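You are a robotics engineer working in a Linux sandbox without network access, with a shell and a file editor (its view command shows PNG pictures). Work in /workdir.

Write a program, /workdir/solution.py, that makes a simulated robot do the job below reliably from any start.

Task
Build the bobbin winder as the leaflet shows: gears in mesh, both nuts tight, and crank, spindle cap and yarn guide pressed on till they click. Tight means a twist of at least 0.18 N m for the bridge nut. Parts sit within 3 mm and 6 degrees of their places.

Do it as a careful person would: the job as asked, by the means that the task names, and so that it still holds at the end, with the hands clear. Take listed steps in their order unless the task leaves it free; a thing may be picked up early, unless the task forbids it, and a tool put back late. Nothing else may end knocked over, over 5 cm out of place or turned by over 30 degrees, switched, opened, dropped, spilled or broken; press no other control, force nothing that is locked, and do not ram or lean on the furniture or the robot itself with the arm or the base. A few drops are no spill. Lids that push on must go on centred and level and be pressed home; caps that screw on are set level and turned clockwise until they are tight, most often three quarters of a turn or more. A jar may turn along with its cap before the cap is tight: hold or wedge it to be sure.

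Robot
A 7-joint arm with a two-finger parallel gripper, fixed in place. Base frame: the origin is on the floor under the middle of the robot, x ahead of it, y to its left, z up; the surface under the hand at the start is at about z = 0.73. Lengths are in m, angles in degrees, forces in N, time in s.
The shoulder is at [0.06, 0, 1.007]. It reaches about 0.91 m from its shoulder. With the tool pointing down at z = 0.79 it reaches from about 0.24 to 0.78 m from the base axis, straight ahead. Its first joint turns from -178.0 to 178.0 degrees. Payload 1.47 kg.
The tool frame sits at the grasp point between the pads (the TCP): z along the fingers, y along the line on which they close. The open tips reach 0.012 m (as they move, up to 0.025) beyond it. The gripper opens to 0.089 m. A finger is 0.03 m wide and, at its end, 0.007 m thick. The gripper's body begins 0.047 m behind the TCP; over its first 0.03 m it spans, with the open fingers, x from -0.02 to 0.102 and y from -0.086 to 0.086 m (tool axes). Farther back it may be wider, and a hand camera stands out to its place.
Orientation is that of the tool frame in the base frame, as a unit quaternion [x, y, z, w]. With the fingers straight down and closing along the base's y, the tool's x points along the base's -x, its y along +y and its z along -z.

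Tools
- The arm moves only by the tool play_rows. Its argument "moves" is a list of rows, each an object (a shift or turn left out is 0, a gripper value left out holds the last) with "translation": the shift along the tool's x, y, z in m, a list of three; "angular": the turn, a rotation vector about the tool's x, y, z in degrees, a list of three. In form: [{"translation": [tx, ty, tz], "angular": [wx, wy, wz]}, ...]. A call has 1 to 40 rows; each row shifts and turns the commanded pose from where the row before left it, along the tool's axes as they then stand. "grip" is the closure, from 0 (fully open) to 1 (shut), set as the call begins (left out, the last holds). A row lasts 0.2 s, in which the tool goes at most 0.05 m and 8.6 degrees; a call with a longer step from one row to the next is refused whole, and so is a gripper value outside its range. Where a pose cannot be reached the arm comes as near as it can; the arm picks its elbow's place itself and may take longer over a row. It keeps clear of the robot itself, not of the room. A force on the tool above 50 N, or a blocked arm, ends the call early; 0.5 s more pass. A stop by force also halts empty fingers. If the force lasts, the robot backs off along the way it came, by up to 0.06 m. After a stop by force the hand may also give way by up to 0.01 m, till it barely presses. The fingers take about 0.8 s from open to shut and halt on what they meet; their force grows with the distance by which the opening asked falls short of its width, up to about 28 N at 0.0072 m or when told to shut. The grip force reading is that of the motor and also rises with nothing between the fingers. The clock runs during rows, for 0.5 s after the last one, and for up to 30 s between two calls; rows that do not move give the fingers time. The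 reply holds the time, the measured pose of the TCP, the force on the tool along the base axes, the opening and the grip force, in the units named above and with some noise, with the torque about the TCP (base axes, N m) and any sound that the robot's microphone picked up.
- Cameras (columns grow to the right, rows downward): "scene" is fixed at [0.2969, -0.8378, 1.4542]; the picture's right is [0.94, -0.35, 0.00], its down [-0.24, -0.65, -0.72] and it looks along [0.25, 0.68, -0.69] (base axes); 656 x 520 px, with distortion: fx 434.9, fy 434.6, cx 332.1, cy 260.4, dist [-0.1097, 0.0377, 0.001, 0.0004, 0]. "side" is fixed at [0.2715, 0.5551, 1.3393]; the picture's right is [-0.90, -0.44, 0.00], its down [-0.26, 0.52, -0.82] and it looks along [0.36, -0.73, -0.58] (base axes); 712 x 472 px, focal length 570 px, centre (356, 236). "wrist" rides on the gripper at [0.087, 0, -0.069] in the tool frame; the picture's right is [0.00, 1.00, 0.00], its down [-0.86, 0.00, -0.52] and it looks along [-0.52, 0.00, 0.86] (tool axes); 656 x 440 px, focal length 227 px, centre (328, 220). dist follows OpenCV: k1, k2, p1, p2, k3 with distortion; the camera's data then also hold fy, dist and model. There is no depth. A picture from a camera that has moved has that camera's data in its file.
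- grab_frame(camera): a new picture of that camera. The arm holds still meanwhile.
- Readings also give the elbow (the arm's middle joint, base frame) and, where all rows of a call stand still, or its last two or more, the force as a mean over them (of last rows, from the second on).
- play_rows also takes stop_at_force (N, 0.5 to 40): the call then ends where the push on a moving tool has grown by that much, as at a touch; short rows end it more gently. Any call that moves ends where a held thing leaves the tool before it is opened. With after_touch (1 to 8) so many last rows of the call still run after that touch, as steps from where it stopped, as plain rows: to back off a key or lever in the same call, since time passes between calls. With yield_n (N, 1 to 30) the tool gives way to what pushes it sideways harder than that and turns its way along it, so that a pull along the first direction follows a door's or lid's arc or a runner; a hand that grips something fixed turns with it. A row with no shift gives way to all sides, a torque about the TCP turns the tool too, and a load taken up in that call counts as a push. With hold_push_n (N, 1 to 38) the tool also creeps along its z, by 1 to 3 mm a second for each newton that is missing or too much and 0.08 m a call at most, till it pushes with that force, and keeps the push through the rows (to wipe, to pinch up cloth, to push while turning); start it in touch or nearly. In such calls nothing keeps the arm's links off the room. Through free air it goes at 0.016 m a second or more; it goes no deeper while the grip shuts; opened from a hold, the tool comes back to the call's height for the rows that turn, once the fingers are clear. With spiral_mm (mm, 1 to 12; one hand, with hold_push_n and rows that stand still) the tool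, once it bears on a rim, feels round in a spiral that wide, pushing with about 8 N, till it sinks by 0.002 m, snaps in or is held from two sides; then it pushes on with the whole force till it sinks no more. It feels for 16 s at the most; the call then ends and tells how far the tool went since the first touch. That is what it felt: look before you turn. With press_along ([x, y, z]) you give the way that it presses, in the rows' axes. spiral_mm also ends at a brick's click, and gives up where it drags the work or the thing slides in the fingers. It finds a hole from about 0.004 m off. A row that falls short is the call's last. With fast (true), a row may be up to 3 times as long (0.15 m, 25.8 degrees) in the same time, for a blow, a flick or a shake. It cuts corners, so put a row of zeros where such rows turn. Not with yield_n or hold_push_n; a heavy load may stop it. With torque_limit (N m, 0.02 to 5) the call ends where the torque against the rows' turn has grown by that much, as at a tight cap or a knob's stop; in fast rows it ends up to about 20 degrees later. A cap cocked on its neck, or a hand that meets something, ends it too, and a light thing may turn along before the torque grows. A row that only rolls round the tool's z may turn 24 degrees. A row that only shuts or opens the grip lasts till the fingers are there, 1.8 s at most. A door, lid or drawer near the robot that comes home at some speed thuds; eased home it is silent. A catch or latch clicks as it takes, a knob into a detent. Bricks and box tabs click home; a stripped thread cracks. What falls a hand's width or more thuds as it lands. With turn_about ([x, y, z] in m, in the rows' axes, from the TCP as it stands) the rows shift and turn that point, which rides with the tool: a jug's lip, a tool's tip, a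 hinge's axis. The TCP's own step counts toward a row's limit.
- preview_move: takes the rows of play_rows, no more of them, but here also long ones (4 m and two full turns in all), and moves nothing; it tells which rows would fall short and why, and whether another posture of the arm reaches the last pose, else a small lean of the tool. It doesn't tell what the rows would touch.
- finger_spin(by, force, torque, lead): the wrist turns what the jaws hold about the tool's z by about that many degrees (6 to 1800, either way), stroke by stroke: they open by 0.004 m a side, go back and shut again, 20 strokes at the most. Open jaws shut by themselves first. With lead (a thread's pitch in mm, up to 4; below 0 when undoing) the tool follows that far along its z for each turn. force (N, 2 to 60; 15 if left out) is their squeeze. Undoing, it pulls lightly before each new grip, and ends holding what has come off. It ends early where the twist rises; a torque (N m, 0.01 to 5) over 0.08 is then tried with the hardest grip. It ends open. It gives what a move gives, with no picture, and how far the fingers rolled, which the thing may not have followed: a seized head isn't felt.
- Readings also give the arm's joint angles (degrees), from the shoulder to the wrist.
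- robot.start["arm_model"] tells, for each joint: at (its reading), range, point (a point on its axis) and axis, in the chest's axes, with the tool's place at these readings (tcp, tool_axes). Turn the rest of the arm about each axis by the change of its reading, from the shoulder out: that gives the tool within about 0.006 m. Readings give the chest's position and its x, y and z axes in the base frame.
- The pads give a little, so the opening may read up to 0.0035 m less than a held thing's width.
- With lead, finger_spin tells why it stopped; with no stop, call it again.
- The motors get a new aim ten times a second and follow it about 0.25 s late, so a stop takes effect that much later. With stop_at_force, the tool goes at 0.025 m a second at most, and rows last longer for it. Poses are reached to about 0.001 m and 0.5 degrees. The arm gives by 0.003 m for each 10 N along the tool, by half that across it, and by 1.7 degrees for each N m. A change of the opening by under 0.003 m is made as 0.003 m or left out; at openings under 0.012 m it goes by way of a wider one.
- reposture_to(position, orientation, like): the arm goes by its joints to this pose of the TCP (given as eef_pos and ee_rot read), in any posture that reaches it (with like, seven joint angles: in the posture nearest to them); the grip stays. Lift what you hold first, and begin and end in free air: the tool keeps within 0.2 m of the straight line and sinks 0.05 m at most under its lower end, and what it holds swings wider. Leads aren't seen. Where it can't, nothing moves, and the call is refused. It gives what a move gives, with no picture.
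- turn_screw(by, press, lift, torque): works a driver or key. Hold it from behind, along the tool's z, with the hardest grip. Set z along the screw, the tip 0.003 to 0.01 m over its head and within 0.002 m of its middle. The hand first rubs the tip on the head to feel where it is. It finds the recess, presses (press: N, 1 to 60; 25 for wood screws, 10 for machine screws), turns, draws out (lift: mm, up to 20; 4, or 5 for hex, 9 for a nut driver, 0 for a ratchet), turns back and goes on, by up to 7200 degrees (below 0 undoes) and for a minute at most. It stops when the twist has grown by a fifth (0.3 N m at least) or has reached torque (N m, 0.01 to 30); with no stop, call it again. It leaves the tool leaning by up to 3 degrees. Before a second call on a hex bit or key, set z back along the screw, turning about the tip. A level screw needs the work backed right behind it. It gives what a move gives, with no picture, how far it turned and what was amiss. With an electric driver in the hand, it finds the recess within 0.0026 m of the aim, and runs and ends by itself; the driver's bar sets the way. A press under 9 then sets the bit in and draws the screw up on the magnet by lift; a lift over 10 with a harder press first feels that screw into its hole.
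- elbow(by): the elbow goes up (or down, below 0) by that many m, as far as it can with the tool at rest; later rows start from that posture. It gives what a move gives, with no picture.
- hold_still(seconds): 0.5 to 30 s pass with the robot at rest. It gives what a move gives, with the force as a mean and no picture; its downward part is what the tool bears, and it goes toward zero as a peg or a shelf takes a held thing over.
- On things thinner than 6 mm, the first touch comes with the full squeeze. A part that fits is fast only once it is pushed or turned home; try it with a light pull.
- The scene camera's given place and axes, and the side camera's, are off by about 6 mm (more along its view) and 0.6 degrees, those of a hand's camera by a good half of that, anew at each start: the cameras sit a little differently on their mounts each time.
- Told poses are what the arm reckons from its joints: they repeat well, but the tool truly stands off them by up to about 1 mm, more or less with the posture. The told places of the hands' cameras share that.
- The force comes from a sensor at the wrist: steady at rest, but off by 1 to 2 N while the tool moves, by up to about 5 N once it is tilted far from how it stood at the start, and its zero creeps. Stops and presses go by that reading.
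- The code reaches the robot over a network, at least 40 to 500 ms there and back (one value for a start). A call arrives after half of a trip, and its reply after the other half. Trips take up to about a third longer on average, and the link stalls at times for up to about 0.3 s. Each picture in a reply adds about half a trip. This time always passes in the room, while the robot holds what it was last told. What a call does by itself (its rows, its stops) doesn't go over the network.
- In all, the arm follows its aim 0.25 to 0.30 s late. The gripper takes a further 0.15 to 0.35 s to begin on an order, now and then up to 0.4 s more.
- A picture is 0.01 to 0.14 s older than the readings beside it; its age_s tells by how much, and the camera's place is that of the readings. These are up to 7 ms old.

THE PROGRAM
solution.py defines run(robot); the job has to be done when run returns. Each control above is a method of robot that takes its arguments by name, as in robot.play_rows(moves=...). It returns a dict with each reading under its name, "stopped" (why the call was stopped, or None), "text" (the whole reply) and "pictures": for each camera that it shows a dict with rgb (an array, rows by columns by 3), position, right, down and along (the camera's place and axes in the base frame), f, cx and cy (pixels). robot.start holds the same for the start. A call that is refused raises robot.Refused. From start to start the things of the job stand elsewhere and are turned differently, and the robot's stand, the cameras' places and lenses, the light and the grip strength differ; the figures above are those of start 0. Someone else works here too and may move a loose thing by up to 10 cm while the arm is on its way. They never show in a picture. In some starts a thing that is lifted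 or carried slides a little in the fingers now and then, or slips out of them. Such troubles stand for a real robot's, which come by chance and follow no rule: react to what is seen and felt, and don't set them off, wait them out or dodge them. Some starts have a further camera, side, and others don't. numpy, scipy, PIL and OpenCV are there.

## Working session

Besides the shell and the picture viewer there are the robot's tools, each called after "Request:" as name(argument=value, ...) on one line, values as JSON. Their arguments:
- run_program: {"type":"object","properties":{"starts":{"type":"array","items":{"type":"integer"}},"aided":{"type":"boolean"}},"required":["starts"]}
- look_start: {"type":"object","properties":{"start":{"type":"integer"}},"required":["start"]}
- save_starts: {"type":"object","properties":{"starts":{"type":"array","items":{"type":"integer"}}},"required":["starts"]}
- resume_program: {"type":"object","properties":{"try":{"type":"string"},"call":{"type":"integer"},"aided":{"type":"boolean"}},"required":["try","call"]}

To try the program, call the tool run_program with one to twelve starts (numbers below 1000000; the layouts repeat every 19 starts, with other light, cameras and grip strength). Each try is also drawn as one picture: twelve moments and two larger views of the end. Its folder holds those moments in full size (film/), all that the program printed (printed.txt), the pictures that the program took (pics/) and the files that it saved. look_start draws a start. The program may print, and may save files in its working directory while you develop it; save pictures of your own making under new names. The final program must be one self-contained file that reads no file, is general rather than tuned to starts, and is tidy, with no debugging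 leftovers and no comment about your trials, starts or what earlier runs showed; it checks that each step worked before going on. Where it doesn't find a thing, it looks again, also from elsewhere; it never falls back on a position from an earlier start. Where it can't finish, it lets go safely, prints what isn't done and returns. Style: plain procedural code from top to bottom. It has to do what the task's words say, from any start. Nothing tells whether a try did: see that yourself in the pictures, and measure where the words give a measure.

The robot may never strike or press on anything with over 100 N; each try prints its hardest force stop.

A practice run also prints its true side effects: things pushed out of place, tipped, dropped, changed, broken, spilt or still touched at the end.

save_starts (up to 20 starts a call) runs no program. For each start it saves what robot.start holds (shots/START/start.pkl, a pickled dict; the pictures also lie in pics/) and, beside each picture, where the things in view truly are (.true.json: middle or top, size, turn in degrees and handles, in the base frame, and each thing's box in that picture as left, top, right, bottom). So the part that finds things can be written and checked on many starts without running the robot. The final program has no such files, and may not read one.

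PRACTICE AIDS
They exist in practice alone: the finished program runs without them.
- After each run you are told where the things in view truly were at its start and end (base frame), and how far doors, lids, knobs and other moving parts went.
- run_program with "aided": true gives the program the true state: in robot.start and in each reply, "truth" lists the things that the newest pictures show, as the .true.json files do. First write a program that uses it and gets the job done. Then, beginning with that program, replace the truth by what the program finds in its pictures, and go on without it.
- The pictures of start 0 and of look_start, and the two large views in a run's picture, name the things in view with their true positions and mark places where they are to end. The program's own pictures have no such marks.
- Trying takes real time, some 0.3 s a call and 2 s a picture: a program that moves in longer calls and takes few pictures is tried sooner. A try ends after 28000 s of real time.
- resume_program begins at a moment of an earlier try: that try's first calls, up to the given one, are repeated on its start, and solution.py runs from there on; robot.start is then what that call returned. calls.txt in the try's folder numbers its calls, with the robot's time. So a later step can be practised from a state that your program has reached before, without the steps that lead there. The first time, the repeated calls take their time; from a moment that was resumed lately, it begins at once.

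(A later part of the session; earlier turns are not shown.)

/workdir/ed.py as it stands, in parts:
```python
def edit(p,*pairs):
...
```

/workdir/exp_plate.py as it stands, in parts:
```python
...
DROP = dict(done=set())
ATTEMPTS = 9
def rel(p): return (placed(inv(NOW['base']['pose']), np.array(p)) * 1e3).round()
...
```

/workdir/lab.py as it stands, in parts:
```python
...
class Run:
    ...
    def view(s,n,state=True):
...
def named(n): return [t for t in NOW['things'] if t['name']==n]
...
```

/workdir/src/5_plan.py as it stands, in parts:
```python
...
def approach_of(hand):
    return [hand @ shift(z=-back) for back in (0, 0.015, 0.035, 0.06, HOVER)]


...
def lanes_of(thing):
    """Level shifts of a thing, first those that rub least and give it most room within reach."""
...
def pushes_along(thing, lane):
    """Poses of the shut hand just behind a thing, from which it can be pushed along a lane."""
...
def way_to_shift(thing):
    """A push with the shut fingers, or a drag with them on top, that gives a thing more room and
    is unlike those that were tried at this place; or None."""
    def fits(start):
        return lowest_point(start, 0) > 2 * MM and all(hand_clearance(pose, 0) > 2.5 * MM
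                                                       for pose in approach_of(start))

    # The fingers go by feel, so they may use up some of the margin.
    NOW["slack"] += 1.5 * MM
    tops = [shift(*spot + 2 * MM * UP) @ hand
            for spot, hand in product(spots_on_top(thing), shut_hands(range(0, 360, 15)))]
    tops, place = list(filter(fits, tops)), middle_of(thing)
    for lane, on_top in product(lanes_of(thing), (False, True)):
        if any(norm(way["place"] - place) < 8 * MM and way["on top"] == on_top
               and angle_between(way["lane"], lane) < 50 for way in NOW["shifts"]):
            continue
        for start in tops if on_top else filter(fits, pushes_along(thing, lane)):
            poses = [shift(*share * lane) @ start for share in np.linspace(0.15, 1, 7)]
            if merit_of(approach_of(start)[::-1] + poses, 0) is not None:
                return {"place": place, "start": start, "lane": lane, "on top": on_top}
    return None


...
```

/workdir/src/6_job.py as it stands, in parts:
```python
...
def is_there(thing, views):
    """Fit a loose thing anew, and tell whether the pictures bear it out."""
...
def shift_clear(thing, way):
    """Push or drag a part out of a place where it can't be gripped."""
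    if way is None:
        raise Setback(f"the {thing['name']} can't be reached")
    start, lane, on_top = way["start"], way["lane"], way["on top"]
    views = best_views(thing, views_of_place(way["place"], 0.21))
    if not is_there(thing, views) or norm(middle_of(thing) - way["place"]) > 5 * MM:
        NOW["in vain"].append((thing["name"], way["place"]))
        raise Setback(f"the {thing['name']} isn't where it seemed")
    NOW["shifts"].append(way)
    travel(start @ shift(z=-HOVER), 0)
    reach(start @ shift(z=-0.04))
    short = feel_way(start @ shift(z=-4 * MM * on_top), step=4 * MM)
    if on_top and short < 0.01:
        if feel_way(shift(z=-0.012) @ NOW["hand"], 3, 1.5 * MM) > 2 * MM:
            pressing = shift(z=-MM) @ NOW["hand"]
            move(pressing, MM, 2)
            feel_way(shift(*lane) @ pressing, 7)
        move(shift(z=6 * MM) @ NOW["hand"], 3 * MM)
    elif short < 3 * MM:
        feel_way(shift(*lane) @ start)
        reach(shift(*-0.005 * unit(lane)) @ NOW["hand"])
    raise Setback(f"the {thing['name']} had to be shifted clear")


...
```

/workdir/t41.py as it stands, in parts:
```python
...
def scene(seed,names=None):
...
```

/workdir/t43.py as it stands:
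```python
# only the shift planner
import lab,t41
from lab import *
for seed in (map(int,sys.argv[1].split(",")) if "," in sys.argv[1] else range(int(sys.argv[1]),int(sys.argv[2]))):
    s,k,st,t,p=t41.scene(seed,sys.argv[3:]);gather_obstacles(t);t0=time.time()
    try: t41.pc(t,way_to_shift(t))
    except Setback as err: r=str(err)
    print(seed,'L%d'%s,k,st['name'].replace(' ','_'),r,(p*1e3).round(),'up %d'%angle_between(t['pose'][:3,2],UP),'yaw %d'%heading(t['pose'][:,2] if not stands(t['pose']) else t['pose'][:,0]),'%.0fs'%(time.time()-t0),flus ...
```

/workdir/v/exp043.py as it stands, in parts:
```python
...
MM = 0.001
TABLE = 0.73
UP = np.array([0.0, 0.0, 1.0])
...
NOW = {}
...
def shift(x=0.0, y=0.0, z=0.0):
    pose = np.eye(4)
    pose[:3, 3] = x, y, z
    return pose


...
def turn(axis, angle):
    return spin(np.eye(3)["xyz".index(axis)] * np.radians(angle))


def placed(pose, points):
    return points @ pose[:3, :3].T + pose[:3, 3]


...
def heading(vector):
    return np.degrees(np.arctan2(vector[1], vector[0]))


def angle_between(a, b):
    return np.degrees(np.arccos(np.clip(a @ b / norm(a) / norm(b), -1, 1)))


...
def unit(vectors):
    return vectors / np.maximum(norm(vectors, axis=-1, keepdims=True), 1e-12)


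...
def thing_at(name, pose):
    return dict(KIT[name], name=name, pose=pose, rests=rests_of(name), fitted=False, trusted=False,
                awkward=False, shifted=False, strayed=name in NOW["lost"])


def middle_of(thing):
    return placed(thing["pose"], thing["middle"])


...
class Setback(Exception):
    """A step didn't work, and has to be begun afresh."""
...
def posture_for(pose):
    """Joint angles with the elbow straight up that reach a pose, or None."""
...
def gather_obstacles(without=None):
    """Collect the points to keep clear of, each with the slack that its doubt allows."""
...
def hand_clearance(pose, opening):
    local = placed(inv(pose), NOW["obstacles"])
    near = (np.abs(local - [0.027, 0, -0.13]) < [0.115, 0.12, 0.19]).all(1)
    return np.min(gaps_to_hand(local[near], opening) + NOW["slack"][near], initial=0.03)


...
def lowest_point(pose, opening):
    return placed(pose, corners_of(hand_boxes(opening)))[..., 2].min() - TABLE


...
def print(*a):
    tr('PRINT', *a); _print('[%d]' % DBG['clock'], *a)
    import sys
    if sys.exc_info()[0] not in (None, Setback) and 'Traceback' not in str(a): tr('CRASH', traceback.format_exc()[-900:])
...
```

```bash
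cd /workdir && cat > t46.py <<'E'
import lab,t41
from lab import *
def case(k):
    if k<2:
        R=Run(['043_start114','043_start160'][k]);name=['yarn guide','spindle cap'][k]
        R.view([v for v in R.V if v['n']>=[881,907][k]][0]['n']);NOW['dropped'].add(name)
        if k:
            NOW['things']=[t for t in NOW['things'] if t['name']!=name]
            NOW['things'].append(thing_at(name,NOW['base']['pose']@shift(0,-.102,.020)@turn('x',160)@shift(z=-.009)))
        t=named(name)[0];t['awkward']=True
    else: t=t41.scene(k)[3]
    C=NOW['clutter'];g=cKDTree(placed(t['pose'],t['hull'])).query(C)[0];NOW['clutter']=C[g>.035]
    gather_obstacles(t);return t
if __name__=='__main__':
  for k in map(int,sys.argv[1:]):
    t=case(k);NOW['slack']+=1.5*MM;out=[]
    for lane in lanes_of(t):
        best=(0,);n=0
        for s in pushes_along(t,lane):
            if lowest_point(s,0)>2*MM and all(hand_clearance(p,0)>2.5*MM for p in approach_of(s)) and posture_for(s) is not None:
                n+=1;d=next((d for d in range(3,52,3) if hand_clearance(shift(*d*MM*unit(lane))@s,0)<2.5*MM),52)-3
                best=max(best,(d,round((s[2,3]-TABLE)*1e3),round(heading(s[:,0])),round(angle_between(s[:3,2],-UP))))
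        out.append((round(heading(lane)),n,best))
    print(k,t['name'],[o for o in out if o[1]],flush=True)
E
(timeout 500 python t46.py 0 38 > v/c0.txt 2>&1 &  timeout 500 python t46.py 1 88 > v/c1.txt 2>&1; wait); cat v/c0.txt v/c1.txt
```

```text
0 yarn guide [(9, 6, (12, 42, 99, 20)), (-6, 23, (36, 42, -96, 20)), (144, 33, (27, 57, -36, 20)), (159, 35, (27, 55, 159, 20)), (24, 2, (0, 72, 24, 20)), (-21, 44, (18, 73, 159, 40)), (-51, 4, (9, 43, 39, 40)), (-36, 22, (15, 73, -36, 40)), (174, 33, (27, 72, 174, 20)), (129, 39, (27, 57, 129, 20)), (39, 2, (12, 43, 129, 40)), (-171, 16, (27, 72, 9, 20)), (114, 28, (30, 57, 114, 20)), (-156, 4, (3, 40, 114, 20)), (-141, 1, (0, 38, -51, 40)), (99, 15, (24, 57, 9, 20)), (69, 5, (27, 42, 159, 20)), (84, 12, (30, 57, 174, 20))]
38 drive collar [(10, 22, (27, 41, 10, 40)), (-5, 22, (27, 41, 175, 40)), (25, 29, (24, 39, 25, 58)), (-20, 26, (24, 41, 160, 40)), (-50, 12, (21, 36, -50, 40)), (40, 16, (18, 36, -50, 40)), (-35, 19, (21, 41, 145, 40)), (70, 2, (9, 36, 70, 40)), (55, 11, (15, 39, -35, 58))]
1 spindle cap [(0, 5, (9, 40, 0, 40)), (-180, 5, (9, 35, 90, 40)), (-165, 9, (9, 35, 15, 40)), (-15, 6, (6, 40, -15, 40)), (-150, 5, (3, 40, 30, 40)), (-30, 2, (0, 40, 150, 40)), (90, 10, (24, 35, 0, 40))]
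88 nut [(-127, 3, (0, 41, 53, 20)), (-112, 9, (6, 41, 68, 20)), (38, 6, (18, 36, 38, 40)), (-97, 14, (9, 41, 83, 20)), (8, 16, (18, 41, 8, 20)), (23, 15, (18, 41, 23, 40)), (-7, 16, (18, 36, 83, 40)), (-82, 18, (12, 41, 98, 40)), (-22, 14, (18, 36, 68, 40)), (-52, 19, (15, 39, 38, 58)), (-37, 14, (18, 36, -37, 40)), (-67, 19, (15, 41, 113, 40))]
```

```bash
cd /workdir && python - <<'E'
from ed import edit
edit('src/5_plan.py', '''    for lane, on_top in product(lanes_of(thing), (False, True)):
''', '''    lanes = np.array(lanes_of(thing))
    for lane, on_top in product([*lanes, *0.5 * lanes], (False, True)):
''')
E
sed -n '/^def lanes_of/,/^# ----.*the leaflet/p' src/5_plan.py
cat > t47.py <<'E'
import t46,t41
from lab import *
for k in map(int,sys.argv[1:]):
    t=t46.case(k);t0=time.time();w=way_to_shift(t)
    try: t41.pc(t,w)
    except Setback as err: print(k,t['name'],err,w and round(norm(w['lane'])*1e3),'%.0fs'%(time.time()-t0),flush=True)
E
(timeout 500 python t47.py 0 38 > v/c0.txt 2>&1 &  timeout 500 python t47.py 1 88 > v/c1.txt 2>&1; wait); cat v/c0.txt v/c1.txt
```

```text
def lanes_of(thing):
    """Level shifts of a thing, first those that rub least and give it most room within reach."""
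    hull, tops = placed(thing["pose"], thing["hull"][::5]), NOW["obstacles"][:, 2]
    walls = cKDTree(NOW["obstacles"][tops > bottom_of(thing) + 3 * MM])

    def hindrance(lane):
        path = hull + np.linspace(0.15, 1, 7)[:, None, None] * lane
        end = middle_of(thing) + lane
        return (np.mean(MM / NOW["tree"].query(path)[0].clip(MM, 0.04))
                + 5 * np.mean(walls.query(path)[0] < 2 * MM)
                + 2 * max(0, norm((end - NOW["shoulder"])[:2]) - 0.72)
                + (NOW["table"][cells_of(end)] < 0.04))

    along = (0.035 + thing["size"] / 2) * unit(np.cross(thing["pose"][:3, 1], UP))
    return sorted((placed(turn("z", angle), along) for angle in range(0, 360, 15)), key=hindrance)


def shut_hands(azimuths):
    """Poses of the shut hand at several slants, each with its lowest edge at the origin."""
    for (tilt, lean), azimuth in product(LEANS, azimuths):
        axes = hand_pose([0, 0, 0], azimuth, tilt) @ turn("x", lean)
        tips = placed(axes, lattice([-0.015, 0.015], [-0.007, 0.007], [fingertip(0)]))
        yield shift(*-tips[tips[:, 2] < tips[:, 2].min() + 0.1 * MM].mean(0)) @ axes


def pushes_along(thing, lane):
    """Poses of the shut hand just behind a thing, from which it can be pushed along a lane."""
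    def is_off(pose):
        return gaps_to_hand(placed(inv(pose), hull), 0).min() > 4 * MM

    hull, backs = placed(thing["pose"], thing["hull"][::3]), np.arange(12, 160, 3) * MM
    low, high = hull[:, 2].min() + 3 * MM, hull[:, 2].max() - 0.01
    for height in np.arange(low, max(low, high) + MM, 0.015) if thing["awkward"] else [low]:
        aim = np.r_[hull[np.abs(hull[:, 2] - height - 5 * MM) < 9 * MM, :2].mean(0), height]
        for hand in shut_hands(heading(lane) + np.arange(0, 360, 90)):
            poses = (shift(*aim - back * unit(lane)) @ hand for back in backs)
            start = next(filter(is_off, poses), None)
            if start is not None and all(map(is_off, approach_of(start))):
                yield start


def spots_on_top(thing):
    """Places on a low thing where a fingertip can bear on it, from its middle outward."""
    skin = placed(thing["pose"], thing["skin"])
    level = skin[thing["normals"] @ thing["pose"][2, :3] > 0.8]
    if np.ptp(skin[:, 2]) > 0.042 or not len(level):
        return []
    middle, radius, spots = middle_of(thing), 0.55 * thing["size"], []
    for aim in [middle, *circle(middle[:2], 0, radius, 0.8 * radius)[0]]:
        spot = level[np.argmin(norm((level - aim)[:, :2], axis=1) - level[:, 2] / 2)]
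        if all(norm(spot - other) > 5 * MM for other in spots):
            spots.append(spot)
    return spots


def way_to_shift(thing):
    """A push with the shut fingers, or a drag with them on top, that gives a thing more room and
    is unlike those that were tried at this place; or None."""
    def fits(start):
        return lowest_point(start, 0) > 2 * MM and all(hand_clearance(pose, 0) > 2.5 * MM
                                                       for pose in approach_of(start))

    # The fingers go by feel, so they may use up some of the margin.
    NOW["slack"] += 1.5 * MM
    tops = [shift(*spot + 2 * MM * UP) @ hand
            for spot, hand in product(spots_on_top(thing), shut_hands(range(0, 360, 15)))]
    tops, place = list(filter(fits, tops)), middle_of(thing)
    lanes = np.array(lanes_of(thing))
    for lane, on_top in product([*lanes, *0.5 * lanes], (False, True)):
        if any(norm(way["place"] - place) < 8 * MM and way["on top"] == on_top
               and angle_between(way["lane"], lane) < 50 for way in NOW["shifts"]):
            continue
        for start in tops if on_top else filter(fits, pushes_along(thing, lane)):
            poses = [shift(*share * lane) @ start for share in np.linspace(0.15, 1, 7)]
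            if merit_of(approach_of(start)[::-1] + poses, 0) is not None:
                return {"place": place, "start": start, "lane": lane, "on top": on_top}
    return None


# ------------------------------------------------------------- the leaflet
0 yarn guide push way -6 az 83 lean 19 rub 0.01 26 65s
38 drive collar push way 10 az 10 lean 19 rub 0.00 22 55s
1 spindle cap drag way -89 az 0 lean 39 rub 0.03 42 12s
88 nut NONE None 44s
```

```bash
cd /workdir && python - <<'E'
from ed import edit
edit('src/5_plan.py', '''    along = (0.035 + thing["size"] / 2) * unit(np.cross(thing["pose"][:3, 1], UP))
    return sorted((placed(turn("z", angle), along) for angle in range(0, 360, 15)), key=hindrance)
''', '''    angles = heading(thing["pose"][:, 1]) + np.arange(0, 360, 15)
    lanes = [(0.035 + thing["size"] / 2) * turn("z", angle)[:3, 0] for angle in angles]
    return np.array(sorted(lanes, key=hindrance))
''', '''    tops, place = list(filter(fits, tops)), middle_of(thing)
    lanes = np.array(lanes_of(thing))
''', '''    tops, place, lanes = list(filter(fits, tops)), middle_of(thing), lanes_of(thing)
''')
edit('src/6_job.py', '''    if not is_there(thing, views) or norm(middle_of(thing) - way["place"]) > 5 * MM:
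        NOW["in vain"].append((thing["name"], way["place"]))
        raise Setback(f"the {thing['name']} isn't where it seemed")
''', '''    if views and not is_there(thing, views):
        NOW["in vain"].append((thing["name"], way["place"]))
        raise Setback(f"the {thing['name']} isn't where it seemed")
    if norm(middle_of(thing) - way["place"]) > 6 * MM:
        raise Setback(f"the {thing['name']} stands a little elsewhere")
''')
E
./build.sh && python lint.py | grep -v shadows; timeout 200 python t43.py 0 3; sed -i 's/ATTEMPTS = 9/ATTEMPTS = 10/; s/int(NOW\[.wood.\].sum() \* 1e5)/int(NOW["wood"].sum() * 1e5) + 1/' exp_plate.py;  ./build.sh dbg exp_plate.py
```

```text
2084 solution.py
unused top ['run']
snap_to_edges unused {'mark'}
long []
0 L12 11 spindle_cap drag way 0 az 90 lean 19 rub 0.00 [ 29. -80.] up 90 yaw -44 21s
1 L17 9 drive_collar drag way 169 az -90 lean 39 rub 0.00 [ -22. -104.] up 0 yaw -10 15s
2 L7 6 nut drag way -1 az 0 lean 0 rub 0.00 [ 47. 136.] up 90 yaw 88 20s
2204 solution.py
```

Request:
run_program(starts=[115,116,117,119,121,123,124], aided=true)

```text
start 115: the program ran to its end; ended at 2021 s after 1146 calls; force stops 0; side effects: none; picture: runs/044_start115/film.png
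truly, at the start (base frame, m): spindle gear middle [0.457, -0.043, 0.8], turned -110.0 degrees; double gear middle [0.729, 0.145, 0.748], turned -88.0 degrees; large gear middle [0.488, 0.25, 0.768], turned 28.0 degrees; spacer middle [0.743, 0.074, 0.749], turned -129.0 degrees; spacer middle [0.643, 0.411, 0.749], turned -100.0 degrees; bridge middle [0.702, -0.091, 0.735], turned -89.0 degrees; drive collar middle [0.593, -0.269, 0.736], turned 131.0 degrees; wooden bobbin middle [0.742, -0.431, 0.763], turned -158.0 degrees; tension disc middle [0.596, -0.448, 0.734], turned -66.0 degrees; tension weight middle [0.619, -0.35, 0.739], turned 38.0 degrees; bridge nut middle [0.502, -0.131, 0.736], turned 11.0 degrees; bridge nut middle [0.835, -0.287, 0.736], turned -141.0 degrees; crank middle [0.45, -0.411, 0.741], turned 160.0 degrees; spindle cap middle [0.504, -0.346, 0.739], turned -52.0 degrees; yarn guide middle [0.42, -0.288, 0.738], turned -147.0 degrees; winder base middle [0.613, -0.04, 0.766], turned -90.0 degrees
truly, at the end (base frame, m): spindle gear middle [0.613, -0.08, 0.81], turned -139.0 degrees; double gear middle [0.613, -0.028, 0.758], turned -95.0 degrees; large gear middle [0.613, 0.032, 0.778], turned 1.0 degrees; spacer middle [0.614, 0.096, 0.759], turned -39.0 degrees; spacer middle [0.613, -0.121, 0.759], turned -68.0 degrees; bridge middle [0.613, -0.014, 0.783], turned -90.0 degrees; drive collar middle [0.614, -0.08, 0.798], turned -157.0 degrees; wooden bobbin middle [0.614, -0.08, 0.837], turned 157.0 degrees; tension disc middle [0.585, -0.169, 0.774], turned -44.0 degrees; tension weight middle [0.586, -0.17, 0.788], turned -141.0 degrees; bridge nut middle [0.613, 0.095, 0.8], turned 57.0 degrees; bridge nut middle [0.613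, -0.122, 0.8], turned 144.0 degrees; crank middle [0.613, 0.012, 0.826], turned -89.0 degrees; spindle cap middle [0.613, -0.08, 0.88], turned -22.0 degrees; yarn guide middle [0.641, -0.17, 0.775], turned -146.0 degrees; winder base middle [0.613, -0.04, 0.766], turned -90.0 degrees
[519] Beginning again: something is no longer where it was.
[611] Beginning again: the drive collar slipped out of the fingers.
[763] One view is left out: the arm refused a move (it found no way there; nothing moved).
[1007] Beginning again: the tension disc slipped out of the fingers.
[1128] Beginning again: the tension disc had to be shifted clear.
[1253] Beginning again: the tension disc had to be shifted clear.
[1430] Beginning again: the yarn guide slipped out of the fingers.
[1608] Beginning again: the yarn guide needed a second look.
[1659] Beginning again: the tension weight slipped out of the fingers.
[1784] Beginning again: the tension weight had to be shifted clear.
[1914] Beginning again: the tension weight had to be shifted clear.
[2020] The bobbin winder is built.

start 116: the program ran to its end; ended at 1533 s after 954 calls; force stops 0; side effects: none; picture: runs/044_start116/film.png
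truly, at the start (base frame, m): spindle gear middle [0.391, 0.195, 0.8], turned -68.0 degrees; double gear middle [0.559, 0.312, 0.748], turned -75.0 degrees; large gear middle [0.354, 0.096, 0.768], turned -8.0 degrees; spacer middle [0.554, 0.204, 0.749], turned 141.0 degrees; spacer middle [0.612, 0.23, 0.749], turned 20.0 degrees; bridge middle [0.697, -0.028, 0.735], turned 76.0 degrees; drive collar middle [0.813, -0.325, 0.736], turned 161.0 degrees; wooden bobbin middle [0.666, -0.469, 0.763], turned -177.0 degrees; tension disc middle [0.624, -0.208, 0.734], turned -99.0 degrees; tension weight middle [0.686, -0.317, 0.739], turned 117.0 degrees; bridge nut middle [0.576, -0.368, 0.736], turned 176.0 degrees; bridge nut middle [0.442, -0.216, 0.736], turned -64.0 degrees; crank middle [0.447, -0.013, 0.741], turned 112.0 degrees; spindle cap middle [0.503, -0.358, 0.739], turned -129.0 degrees; yarn guide middle [0.515, -0.195, 0.738], turned -8.0 degrees; locking pin middle [0.496, 0.503, 0.758], turned -90.0 degrees
truly, at the end (base frame, m): spindle gear middle [0.563, -0.03, 0.81], turned -134.0 degrees; double gear middle [0.563, 0.022, 0.758], turned -97.0 degrees; large gear middle [0.563, 0.082, 0.778], turned -18.0 degrees; spacer middle [0.564, 0.145, 0.759], turned 36.0 degrees; spacer middle [0.563, -0.072, 0.759], turned 49.0 degrees; bridge middle [0.563, 0.036, 0.783], turned -90.0 degrees; drive collar middle [0.563, -0.03, 0.798], turned -133.0 degrees; wooden bobbin middle [0.563, -0.03, 0.837], turned -101.0 degrees; tension disc middle [0.535, -0.12, 0.774], turned -56.0 degrees; tension weight middle [0.535, -0.12, 0.788], turned 23.0 degrees; bridge nut middle [0.563, 0.145, 0.8], turned -109.0 degrees; bridge nut middle [0.563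, -0.072, 0.8], turned 68.0 degrees; crank middle [0.563, 0.062, 0.826], turned -89.0 degrees; spindle cap middle [0.563, -0.03, 0.88], turned -84.0 degrees; yarn guide middle [0.591, -0.12, 0.775], turned 19.0 degrees; winder base middle [0.563, 0.01, 0.766], turned -90.0 degrees
truly, parts that move: light switch rocker turns from -7 (shut) to 7 (open) degrees: 7 at the start, 7 to 7 on the way, 7 at the end
[327] Beginning again: the nut slipped out of the fingers.
[492] Beginning again: the nut slipped out of the fingers.
[633] One view is left out: the arm refused a move (it found no way there; nothing moved).
[854] Beginning again: the drive collar slipped out of the fingers.
[1097] Beginning again: the tension disc slipped out of the fingers.
[1342] Beginning again: the yarn guide needed a second look.
[1391] Beginning again: the tension weight slipped out of the fingers.
[1533] The bobbin winder is built.

start 117: the simulator could not run this start; take another

start 119: the simulator could not run this start; take another

start 121: the program ran to its end; ended at 3083 s after 1820 calls; force stops 0; side effects: none; picture: runs/044_start121/film.png
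truly, at the start (base frame, m): spindle gear middle [0.787, 0.47, 0.8], turned 137.0 degrees; double gear middle [0.64, 0.337, 0.748], turned 9.0 degrees; large gear middle [0.431, 0.323, 0.768], turned -98.0 degrees; spacer middle [0.561, 0.401, 0.749], turned -4.0 degrees; spacer middle [0.705, 0.24, 0.749], turned -167.0 degrees; bridge middle [0.673, 0.046, 0.735], turned -87.0 degrees; drive collar middle [0.636, -0.178, 0.736], turned 50.0 degrees; wooden bobbin middle [0.645, -0.3, 0.763], turned -23.0 degrees; tension disc middle [0.413, -0.174, 0.734], turned -2.0 degrees; tension weight middle [0.718, -0.41, 0.739], turned 152.0 degrees; bridge nut middle [0.724, -0.115, 0.736], turned -68.0 degrees; bridge nut middle [0.523, -0.316, 0.736], turned 23.0 degrees; crank middle [0.539, -0.147, 0.741], turned -30.0 degrees; spindle cap middle [0.416, -0.027, 0.739], turned 96.0 degrees; yarn guide middle [0.592, -0.235, 0.738], turned -73.0 degrees; locking pin middle [0.496, 0.553, 0.758], turned -90.0 degrees
truly, at the end (base frame, m): spindle gear middle [0.563, 0.02, 0.81], turned 118.0 degrees; double gear middle [0.563, 0.072, 0.758], turned -19.0 degrees; large gear middle [0.563, 0.132, 0.778], turned 17.0 degrees; spacer middle [0.562, -0.022, 0.759], turned 46.0 degrees; spacer middle [0.564, 0.195, 0.759], turned -93.0 degrees; bridge middle [0.563, 0.087, 0.783], turned -90.0 degrees; drive collar middle [0.563, 0.02, 0.798], turned -82.0 degrees; wooden bobbin middle [0.563, 0.019, 0.837], turned 12.0 degrees; tension disc middle [0.534, -0.07, 0.775], turned 22.0 degrees; tension weight middle [0.534, -0.07, 0.788], turned -130.0 degrees; bridge nut middle [0.563, 0.195, 0.8], turned -70.0 degrees; bridge nut middle [0.563, -0.022, 0.8],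 turned -114.0 degrees; crank middle [0.563, 0.112, 0.826], turned -91.0 degrees; spindle cap middle [0.563, 0.02, 0.88], turned 4.0 degrees; yarn guide middle [0.591, -0.07, 0.775], turned 169.0 degrees; winder base middle [0.563, 0.06, 0.766], turned -90.0 degrees
truly, parts that move: light switch rocker turns from -7 (shut) to 7 (open) degrees: 7 at the start, 7 to 7 on the way, 7 at the end
[212] Beginning again: something is no longer where it was.
[450] Beginning again: the large gear doesn't go home.
[614] Beginning again: the spacer slipped out of the fingers.
[811] Beginning again: the nut slipped out of the fingers.
[1025] Beginning again: the nut slipped out of the fingers.
[1204] Beginning again: the nut had to be shifted clear.
[1379] Beginning again: the nut rests otherwise than it seemed.
[1556] Beginning again: something is no longer where it was.
[1605] One view is left out: the arm refused a move (it found no way there; nothing moved).
[1721] Beginning again: the drive collar slipped out of the fingers.
[1916] Beginning again: the spindle cap slipped out of the fingers.
[1998] Beginning again: the spindle cap rests otherwise than it seemed.
[2099] Beginning again: the spindle cap rests otherwise than it seemed.
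[2144] Beginning again: the spindle cap rests otherwise than it seemed.
[2194] Beginning again: the spindle cap rests otherwise than it seemed.
[2211] Beginning again: the spindle cap rests otherwise than it seemed.
[2223] Beginning again: the spindle cap rests otherwise than it seemed.
[2277] Beginning again: the spindle cap slipped out of the fingers.
[2389] Beginning again: the spindle cap rests otherwise than it seemed.
[2505] Beginning again: the tension disc slipped out of the fingers.
[2629] Beginning again: the tension disc had to be shifted clear.
[2716] Beginning again: the fingers met something beside the tension disc.
[2837] Beginning again: the tension disc had to be shifted clear.
[2976] Beginning again: the yarn guide needed a second look.
[3083] The bobbin winder is built.

start 123: the program ran to its end; ended at 2166 s after 1103 calls; force stops 0; side effects: none; picture: runs/044_start123/film.png
truly, at the start (base frame, m): spindle gear middle [0.831, 0.373, 0.8], turned -68.0 degrees; double gear middle [0.383, 0.086, 0.748], turned 54.0 degrees; large gear middle [0.646, 0.367, 0.769], turned -178.0 degrees; spacer middle [0.526, 0.229, 0.749], turned -59.0 degrees; spacer middle [0.442, 0.364, 0.749], turned 157.0 degrees; bridge middle [0.673, -0.001, 0.735], turned 82.0 degrees; drive collar middle [0.439, -0.029, 0.736], turned -106.0 degrees; wooden bobbin middle [0.407, -0.169, 0.763], turned 33.0 degrees; tension disc middle [0.708, -0.292, 0.734], turned -6.0 degrees; tension weight middle [0.556, -0.366, 0.739], turned -60.0 degrees; bridge nut middle [0.477, -0.088, 0.736], turned 94.0 degrees; bridge nut middle [0.513, -0.423, 0.736], turned -135.0 degrees; crank middle [0.689, -0.357, 0.741], turned -169.0 degrees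; spindle cap middle [0.546, -0.221, 0.739], turned 136.0 degrees; yarn guide middle [0.537, -0.311, 0.738], turned -108.0 degrees; locking pin middle [0.496, 0.503, 0.758], turned -90.0 degrees
truly, at the end (base frame, m): spindle gear middle [0.563, -0.03, 0.81], turned -98.0 degrees; double gear middle [0.563, 0.023, 0.758], turned 32.0 degrees; large gear middle [0.563, 0.082, 0.778], turned -170.0 degrees; spacer middle [0.563, 0.145, 0.759], turned 1.0 degrees; spacer middle [0.563, -0.071, 0.759], turned 172.0 degrees; bridge middle [0.563, 0.038, 0.783], turned -90.0 degrees; drive collar middle [0.563, -0.031, 0.798], turned -94.0 degrees; wooden bobbin middle [0.563, -0.031, 0.837], turned 166.0 degrees; tension disc middle [0.535, -0.12, 0.774], turned 54.0 degrees; tension weight middle [0.535, -0.119, 0.788], turned -65.0 degrees; bridge nut middle [0.563, -0.072, 0.8], turned 42.0 degrees; bridge nut middle [0.563, 0.145, 0.8], turned -75.0 degrees; crank middle [0.563, 0.062, 0.826], turned -91.0 degrees; spindle cap middle [0.563, -0.03, 0.88], turned 166.0 degrees; yarn guide middle [0.591, -0.12, 0.775], turned 177.0 degrees; winder base middle [0.563, 0.01, 0.766], turned -90.0 degrees
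[247] Beginning again: something is no longer where it was.
[582] Beginning again: the nut slipped out of the fingers.
[670] Beginning again: the nut rests otherwise than it seemed.
[832] Beginning again: the nut slipped out of the fingers.
[1011] One view is left out: the arm refused a move (it found no way there; nothing moved).
[1236] Beginning again: the bobbin slipped out of the fingers.
[1588] Beginning again: the yarn guide slipped out of the fingers.
[1866] Beginning again: the yarn guide needed a second look.
[1926] Beginning again: the tension weight slipped out of the fingers.
[2049] Beginning again: something is no longer where it was.
[2165] The bobbin winder is built.

start 124: the program ran to its end; ended at 3277 s after 2007 calls; force stops 0; side effects: none; picture: runs/044_start124/film.png
truly, at the start (base frame, m): spindle gear middle [0.521, 0.355, 0.8], turned 51.0 degrees; double gear middle [0.64, 0.394, 0.748], turned 167.0 degrees; large gear middle [0.496, 0.188, 0.768], turned 179.0 degrees; spacer middle [0.668, 0.254, 0.749], turned -87.0 degrees; spacer middle [0.69, -0.08, 0.749], turned -18.0 degrees; bridge middle [0.765, 0.003, 0.735], turned -94.0 degrees; drive collar middle [0.477, -0.154, 0.736], turned -64.0 degrees; wooden bobbin middle [0.749, -0.339, 0.763], turned -106.0 degrees; tension disc middle [0.404, -0.346, 0.734], turned -46.0 degrees; tension weight middle [0.426, -0.399, 0.739], turned 3.0 degrees; bridge nut middle [0.558, -0.38, 0.736], turned 46.0 degrees; bridge nut middle [0.531, -0.213, 0.736], turned -2.0 degrees; crank middle [0.608, -0.475, 0.741], turned -10.0 degrees; spindle cap middle [0.645, -0.286, 0.739], turned 137.0 degrees; yarn guide middle [0.58, -0.312, 0.738], turned 156.0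 degrees; winder base middle [0.613, -0.04, 0.766], turned -90.0 degrees
truly, at the end (base frame, m): spindle gear middle [0.613, -0.08, 0.81], turned -28.0 degrees; double gear middle [0.612, -0.028, 0.758], turned 115.0 degrees; large gear middle [0.613, 0.032, 0.778], turned 141.0 degrees; spacer middle [0.613, 0.096, 0.759], turned -27.0 degrees; spacer middle [0.612, -0.121, 0.759], turned 41.0 degrees; bridge middle [0.612, -0.012, 0.783], turned -90.0 degrees; drive collar middle [0.613, -0.081, 0.798], turned -5.0 degrees; wooden bobbin middle [0.613, -0.08, 0.837], turned -168.0 degrees; tension disc middle [0.584, -0.17, 0.774], turned 122.0 degrees; tension weight middle [0.584, -0.17, 0.788], turned -122.0 degrees; bridge nut middle [0.613, 0.095, 0.8], turned 135.0 degrees; bridge nut middle [0.612, -0.122, 0.8], turned -12.0 degrees; crank middle [0.613, 0.012, 0.826], turned -90.0 degrees; spindle cap middle [0.613, -0.08, 0.88], turned 152.0 degrees; yarn guide middle [0.64, -0.17, 0.775], turned -48.0 degrees; winder base middle [0.612, -0.04, 0.766], turned -90.0 degrees
[91] Beginning again: something is no longer where it was.
[416] Beginning again: the nut slipped out of the fingers.
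[557] Beginning again: something is no longer where it was.
[726] Beginning again: the nut slipped out of the fingers.
[1007] Beginning again: the crank slipped out of the fingers.
[1123] Beginning again: the crank had to be shifted clear.
[1343] Beginning again: the drive collar slipped out of the fingers.
[1460] Beginning again: the drive collar had to be shifted clear.
[1606] Beginning again: the bobbin slipped out of the fingers.
[1805] Beginning again: the tension disc slipped out of the fingers.
[1923] Beginning again: something is no longer where it was.
[2035] Beginning again: the tension disc had to be shifted clear.
[2153] Beginning again: the tension disc had to be shifted clear.
[2274] Beginning again: the tension disc had to be shifted clear.
[2394] Beginning again: the tension disc had to be shifted clear.
[2511] Beginning again: the tension disc had to be shifted clear.
[2628] Beginning again: the tension disc had to be shifted clear.
[2858] Beginning again: the tension disc needed a second look.
[2895] Beginning again: the yarn guide slipped out of the fingers.
[3130] Beginning again: the yarn guide needed a second look.
[3180] Beginning again: the tension weight slipped out of the fingers.
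[3276] The bobbin winder is built.
```

```bash
cd /workdir; cat src_038/*.py > solution.py; rm -rf src_044; cp -r src src_044; ls -d runs/044* runs/043_start126; ls runs/044_start117 runs/043_start126 2>&1 | head; tail -3 runs/044_start117/trace.txt runs/044_start119/trace.txt runs/043_start126/trace.txt 2>&1 | cut -c1-200; dmesg 2>/dev/null | tail -5; for s in 124 121 115; do echo "== $s"; grep -E "DROP|FOUND|SHIFT_CLEAR" runs/044_start$s/trace.txt | grep -E "disc|weight|cap" | sed 's/  */ /g; s/array//g; s/, /,/g' | cut -c1-150 | uniq -f2 | head -26; done
```

```text
runs/043_start126
runs/044_start115
runs/044_start116
runs/044_start117
runs/044_start119
runs/044_start121
runs/044_start123
runs/044_start124
runs/043_start126:
pics
printed.txt
solution.py
trace.txt

runs/044_start117:
pics
printed.txt
solution.py
tail: option used in invalid context -- 3
== 124
1126 1801.1 DROP tension disc [ 1. -128. 85.]
1174 1860.0 FOUND tension disc ('0.43',True,([ -33.,-265.,5.]),89) TRUE [(([ 0.,-131.,14.]),0)]
1239 1973.2 FOUND tension disc ('0.81',True,([ 0.,-132.,14.]),1) TRUE [(([ 0.,-131.,14.]),0)]
1239 1973.2 SHIFT_CLEAR ('tension disc','drag','way -39','az 59 tilt 0')
1304 2088.8 FOUND tension disc ('0.56',True,([-34.,8.,22.]),81) TRUE [(([ -1.,-131.,14.]),0)]
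1304 2088.8 SHIFT_CLEAR ('tension disc','drag','way -173','az -90 tilt 39')
1368 2209.5 FOUND tension disc ('0.80',True,([ -1.,-132.,14.]),4) TRUE [(([ -1.,-131.,14.]),0)]
1368 2209.5 SHIFT_CLEAR ('tension disc','push','way 109','az 109 tilt 19')
1434 2328.3 FOUND tension disc ('0.87',True,([ -8.,-106.,12.]),5) TRUE [(([ -8.,-106.,14.]),0)]
1434 2328.3 SHIFT_CLEAR ('tension disc','drag','way 4','az 0 tilt 19')
1499 2447.4 FOUND tension disc ('0.53',True,([-30.,13.,25.]),63) TRUE [(([ 32.,-102.,14.]),0)]
1499 2447.4 SHIFT_CLEAR ('tension disc','push','way -33','az -33 tilt 19')
1564 2561.4 FOUND tension disc ('0.86',True,([ 33.,-103.,13.]),1) TRUE [(([ 32.,-102.,14.]),0)]
1564 2561.4 SHIFT_CLEAR ('tension disc','drag','way 7','az -30 tilt 0')
1630 2681.7 FOUND tension disc ('0.84',False,([ 61.,-99.,4.]),0) TRUE [(([ 61.,-99.,10.]),26)]
1687 2785.2 FOUND tension disc ('0.85',False,([ -71.,-269.,4.]),0) TRUE [(([ -70.,-270.,4.]),0)]
1931 3175.5 DROP tension weight [ 21. -136. 99.]
1979 3230.2 FOUND tension weight ('0.65',False,([ 59.,-226.,9.]),0) TRUE []
== 121
1081 1912.3 DROP spindle cap [ -14. -135. 91.]
1141 1983.8 FOUND spindle cap ('0.67',False,([ 69.,-289.,9.]),0) TRUE [(([ 67.,-289.,11.]),90)]
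1211 2086.3 FOUND spindle cap ('0.72',False,([ -70.,-435.,9.]),0) TRUE [(([ -71.,-436.,11.]),90)]
1368 2329.4 FOUND spindle cap ('0.59',False,([191.,120.,9.]),0) TRUE [(([190.,120.,11.]),106)]
1465 2499.7 DROP tension disc [ -36. -109. 85.]
1514 2559.2 FOUND tension disc ('0.90',True,([-43.,-93.,11.]),7) TRUE [(([-43.,-93.,15.]),180)]
1514 2559.2 SHIFT_CLEAR ('tension disc','drag','way -173','az -120 tilt 19')
1579 2683.8 FOUND tension disc ('0.87',True,([-70.,-97.,0.]),9) TRUE [(([-69.,-96.,5.]),180)]
1632 2772.5 FOUND tension disc ('0.87',True,([-70.,-97.,1.]),11) TRUE [(([-69.,-96.,5.]),180)]
1632 2772.5 SHIFT_CLEAR ('tension disc','drag','way -173','az 90 tilt 0')
1697 2891.2 FOUND tension disc ('0.80',False,([-114.,-101.,4.]),0) TRUE []
== 115
 577 1002.4 DROP tension disc [ -0. -125. 85.]
 625 1064.4 FOUND tension disc ('0.55',True,([-32.,11.,16.]),82) TRUE [(([ 0.,-126.,14.]),0)]
 625 1064.4 SHIFT_CLEAR ('tension disc','drag','way -176','az -90 tilt 39')
 688 1185.2 FOUND tension disc ('0.84',True,([ 1.,-125.,14.]),2) TRUE [(([ 0.,-126.,14.]),0)]
 688 1185.2 SHIFT_CLEAR ('tension disc','drag','way -96','az 59 tilt 19')
 754 1312.6 FOUND tension disc ('0.84',False,([ -4.,-166.,4.]),0) TRUE [(([ -5.,-167.,10.]),23)]
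 939 1654.1 DROP tension weight [ 11. -129. 98.]
 987 1715.8 FOUND tension weight ('0.62',True,([ 3.,-139.,20.]),90) TRUE [(([ 3.,-139.,22.]),90)]
 987 1715.8 SHIFT_CLEAR ('tension weight','drag','way -96','az 14 tilt 0')
1052 1842.6 FOUND tension weight ('0.65',True,([ 10.,-142.,20.]),96) TRUE [(([ 10.,-143.,22.]),90)]
1052 1842.6 SHIFT_CLEAR ('tension weight','drag','way -151','az -120 tilt 19')
1117 1973.8 FOUND tension weight ('0.77',False,([ -8.,-199.,9.]),0) TRUE [(([ -8.,-199.,9.]),180)]
```

```bash
cd /workdir && md5sum solution.py && cat src_038/*.py | md5sum && wc -l src/*.py && diff -rq src src_044; ls
```

```text
e373b688820cb50ee1f1a88a090c1d78  solution.py
e373b688820cb50ee1f1a88a090c1d78  -
  331 src/1_shapes.py
  159 src/2_vision.py
  302 src/3_search.py
  252 src/4_motion.py
  400 src/5_plan.py
  640 src/6_job.py
 2084 total
__pycache__
build.sh
cal.pkl
dbg.py
dev.py
ed.py
exp.py
exp_aside.py
exp_crank.py
exp_drag.py
exp_drop.py
exp_guide.py
exp_nut.py
exp_plate.py
exp_survey.py
g_base.pkl
g_base.py
g_parts.py
geo.py
kin.py
lab.py
layouts.pkl
lib0.py
lib1.py
lint.py
mover.py
pics
prog.py
rs.sh
runs
shots
solution.py
src
src_019
src_024
src_027
src_029
src_031
src_035
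src_038
src_044
start0
t.py
t10.py
t11.py
t12.py
t13.py
t14.py
t15.py
t16.py
t17.py
t18.py
t19.py
t2.py
t20.py
t21.py
t22.py
t23.py
t24.py
t25.py
t26.py
t27.py
t28.py
t29.py
t3.py
t30.py
t31.py
t32.py
t33.py
t34.py
t35.py
t36.py
t37.py
t38.py
t39.py
t4.py
t40.py
t41.py
t42.py
t43.py
t44.py
t45.py
t46.py
t47.py
t5.py
t6.py
t7.py
t8.py
t9.py
tv.sh
v
vis.py
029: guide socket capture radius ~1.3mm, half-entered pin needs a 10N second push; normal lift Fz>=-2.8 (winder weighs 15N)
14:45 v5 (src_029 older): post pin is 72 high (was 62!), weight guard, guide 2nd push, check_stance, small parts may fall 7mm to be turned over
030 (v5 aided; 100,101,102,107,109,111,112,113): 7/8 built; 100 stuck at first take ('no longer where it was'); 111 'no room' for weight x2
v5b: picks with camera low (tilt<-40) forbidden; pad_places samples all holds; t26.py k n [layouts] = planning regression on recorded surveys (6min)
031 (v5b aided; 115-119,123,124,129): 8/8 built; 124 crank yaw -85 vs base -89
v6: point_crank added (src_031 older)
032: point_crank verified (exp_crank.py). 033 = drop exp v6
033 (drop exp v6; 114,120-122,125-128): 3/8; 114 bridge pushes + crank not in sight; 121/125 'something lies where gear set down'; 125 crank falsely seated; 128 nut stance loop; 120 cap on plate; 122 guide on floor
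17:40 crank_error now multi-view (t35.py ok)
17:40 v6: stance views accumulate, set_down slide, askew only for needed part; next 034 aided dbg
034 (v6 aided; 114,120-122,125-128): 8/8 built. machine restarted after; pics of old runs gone
035 = exp_nut.py (measure nut twist vs angle)
035: nuts left at ~0.25 Nm (0.18 reached 3-9 deg earlier). OK
036 = CLEAN v6 (src_035) unaided 130-137
```

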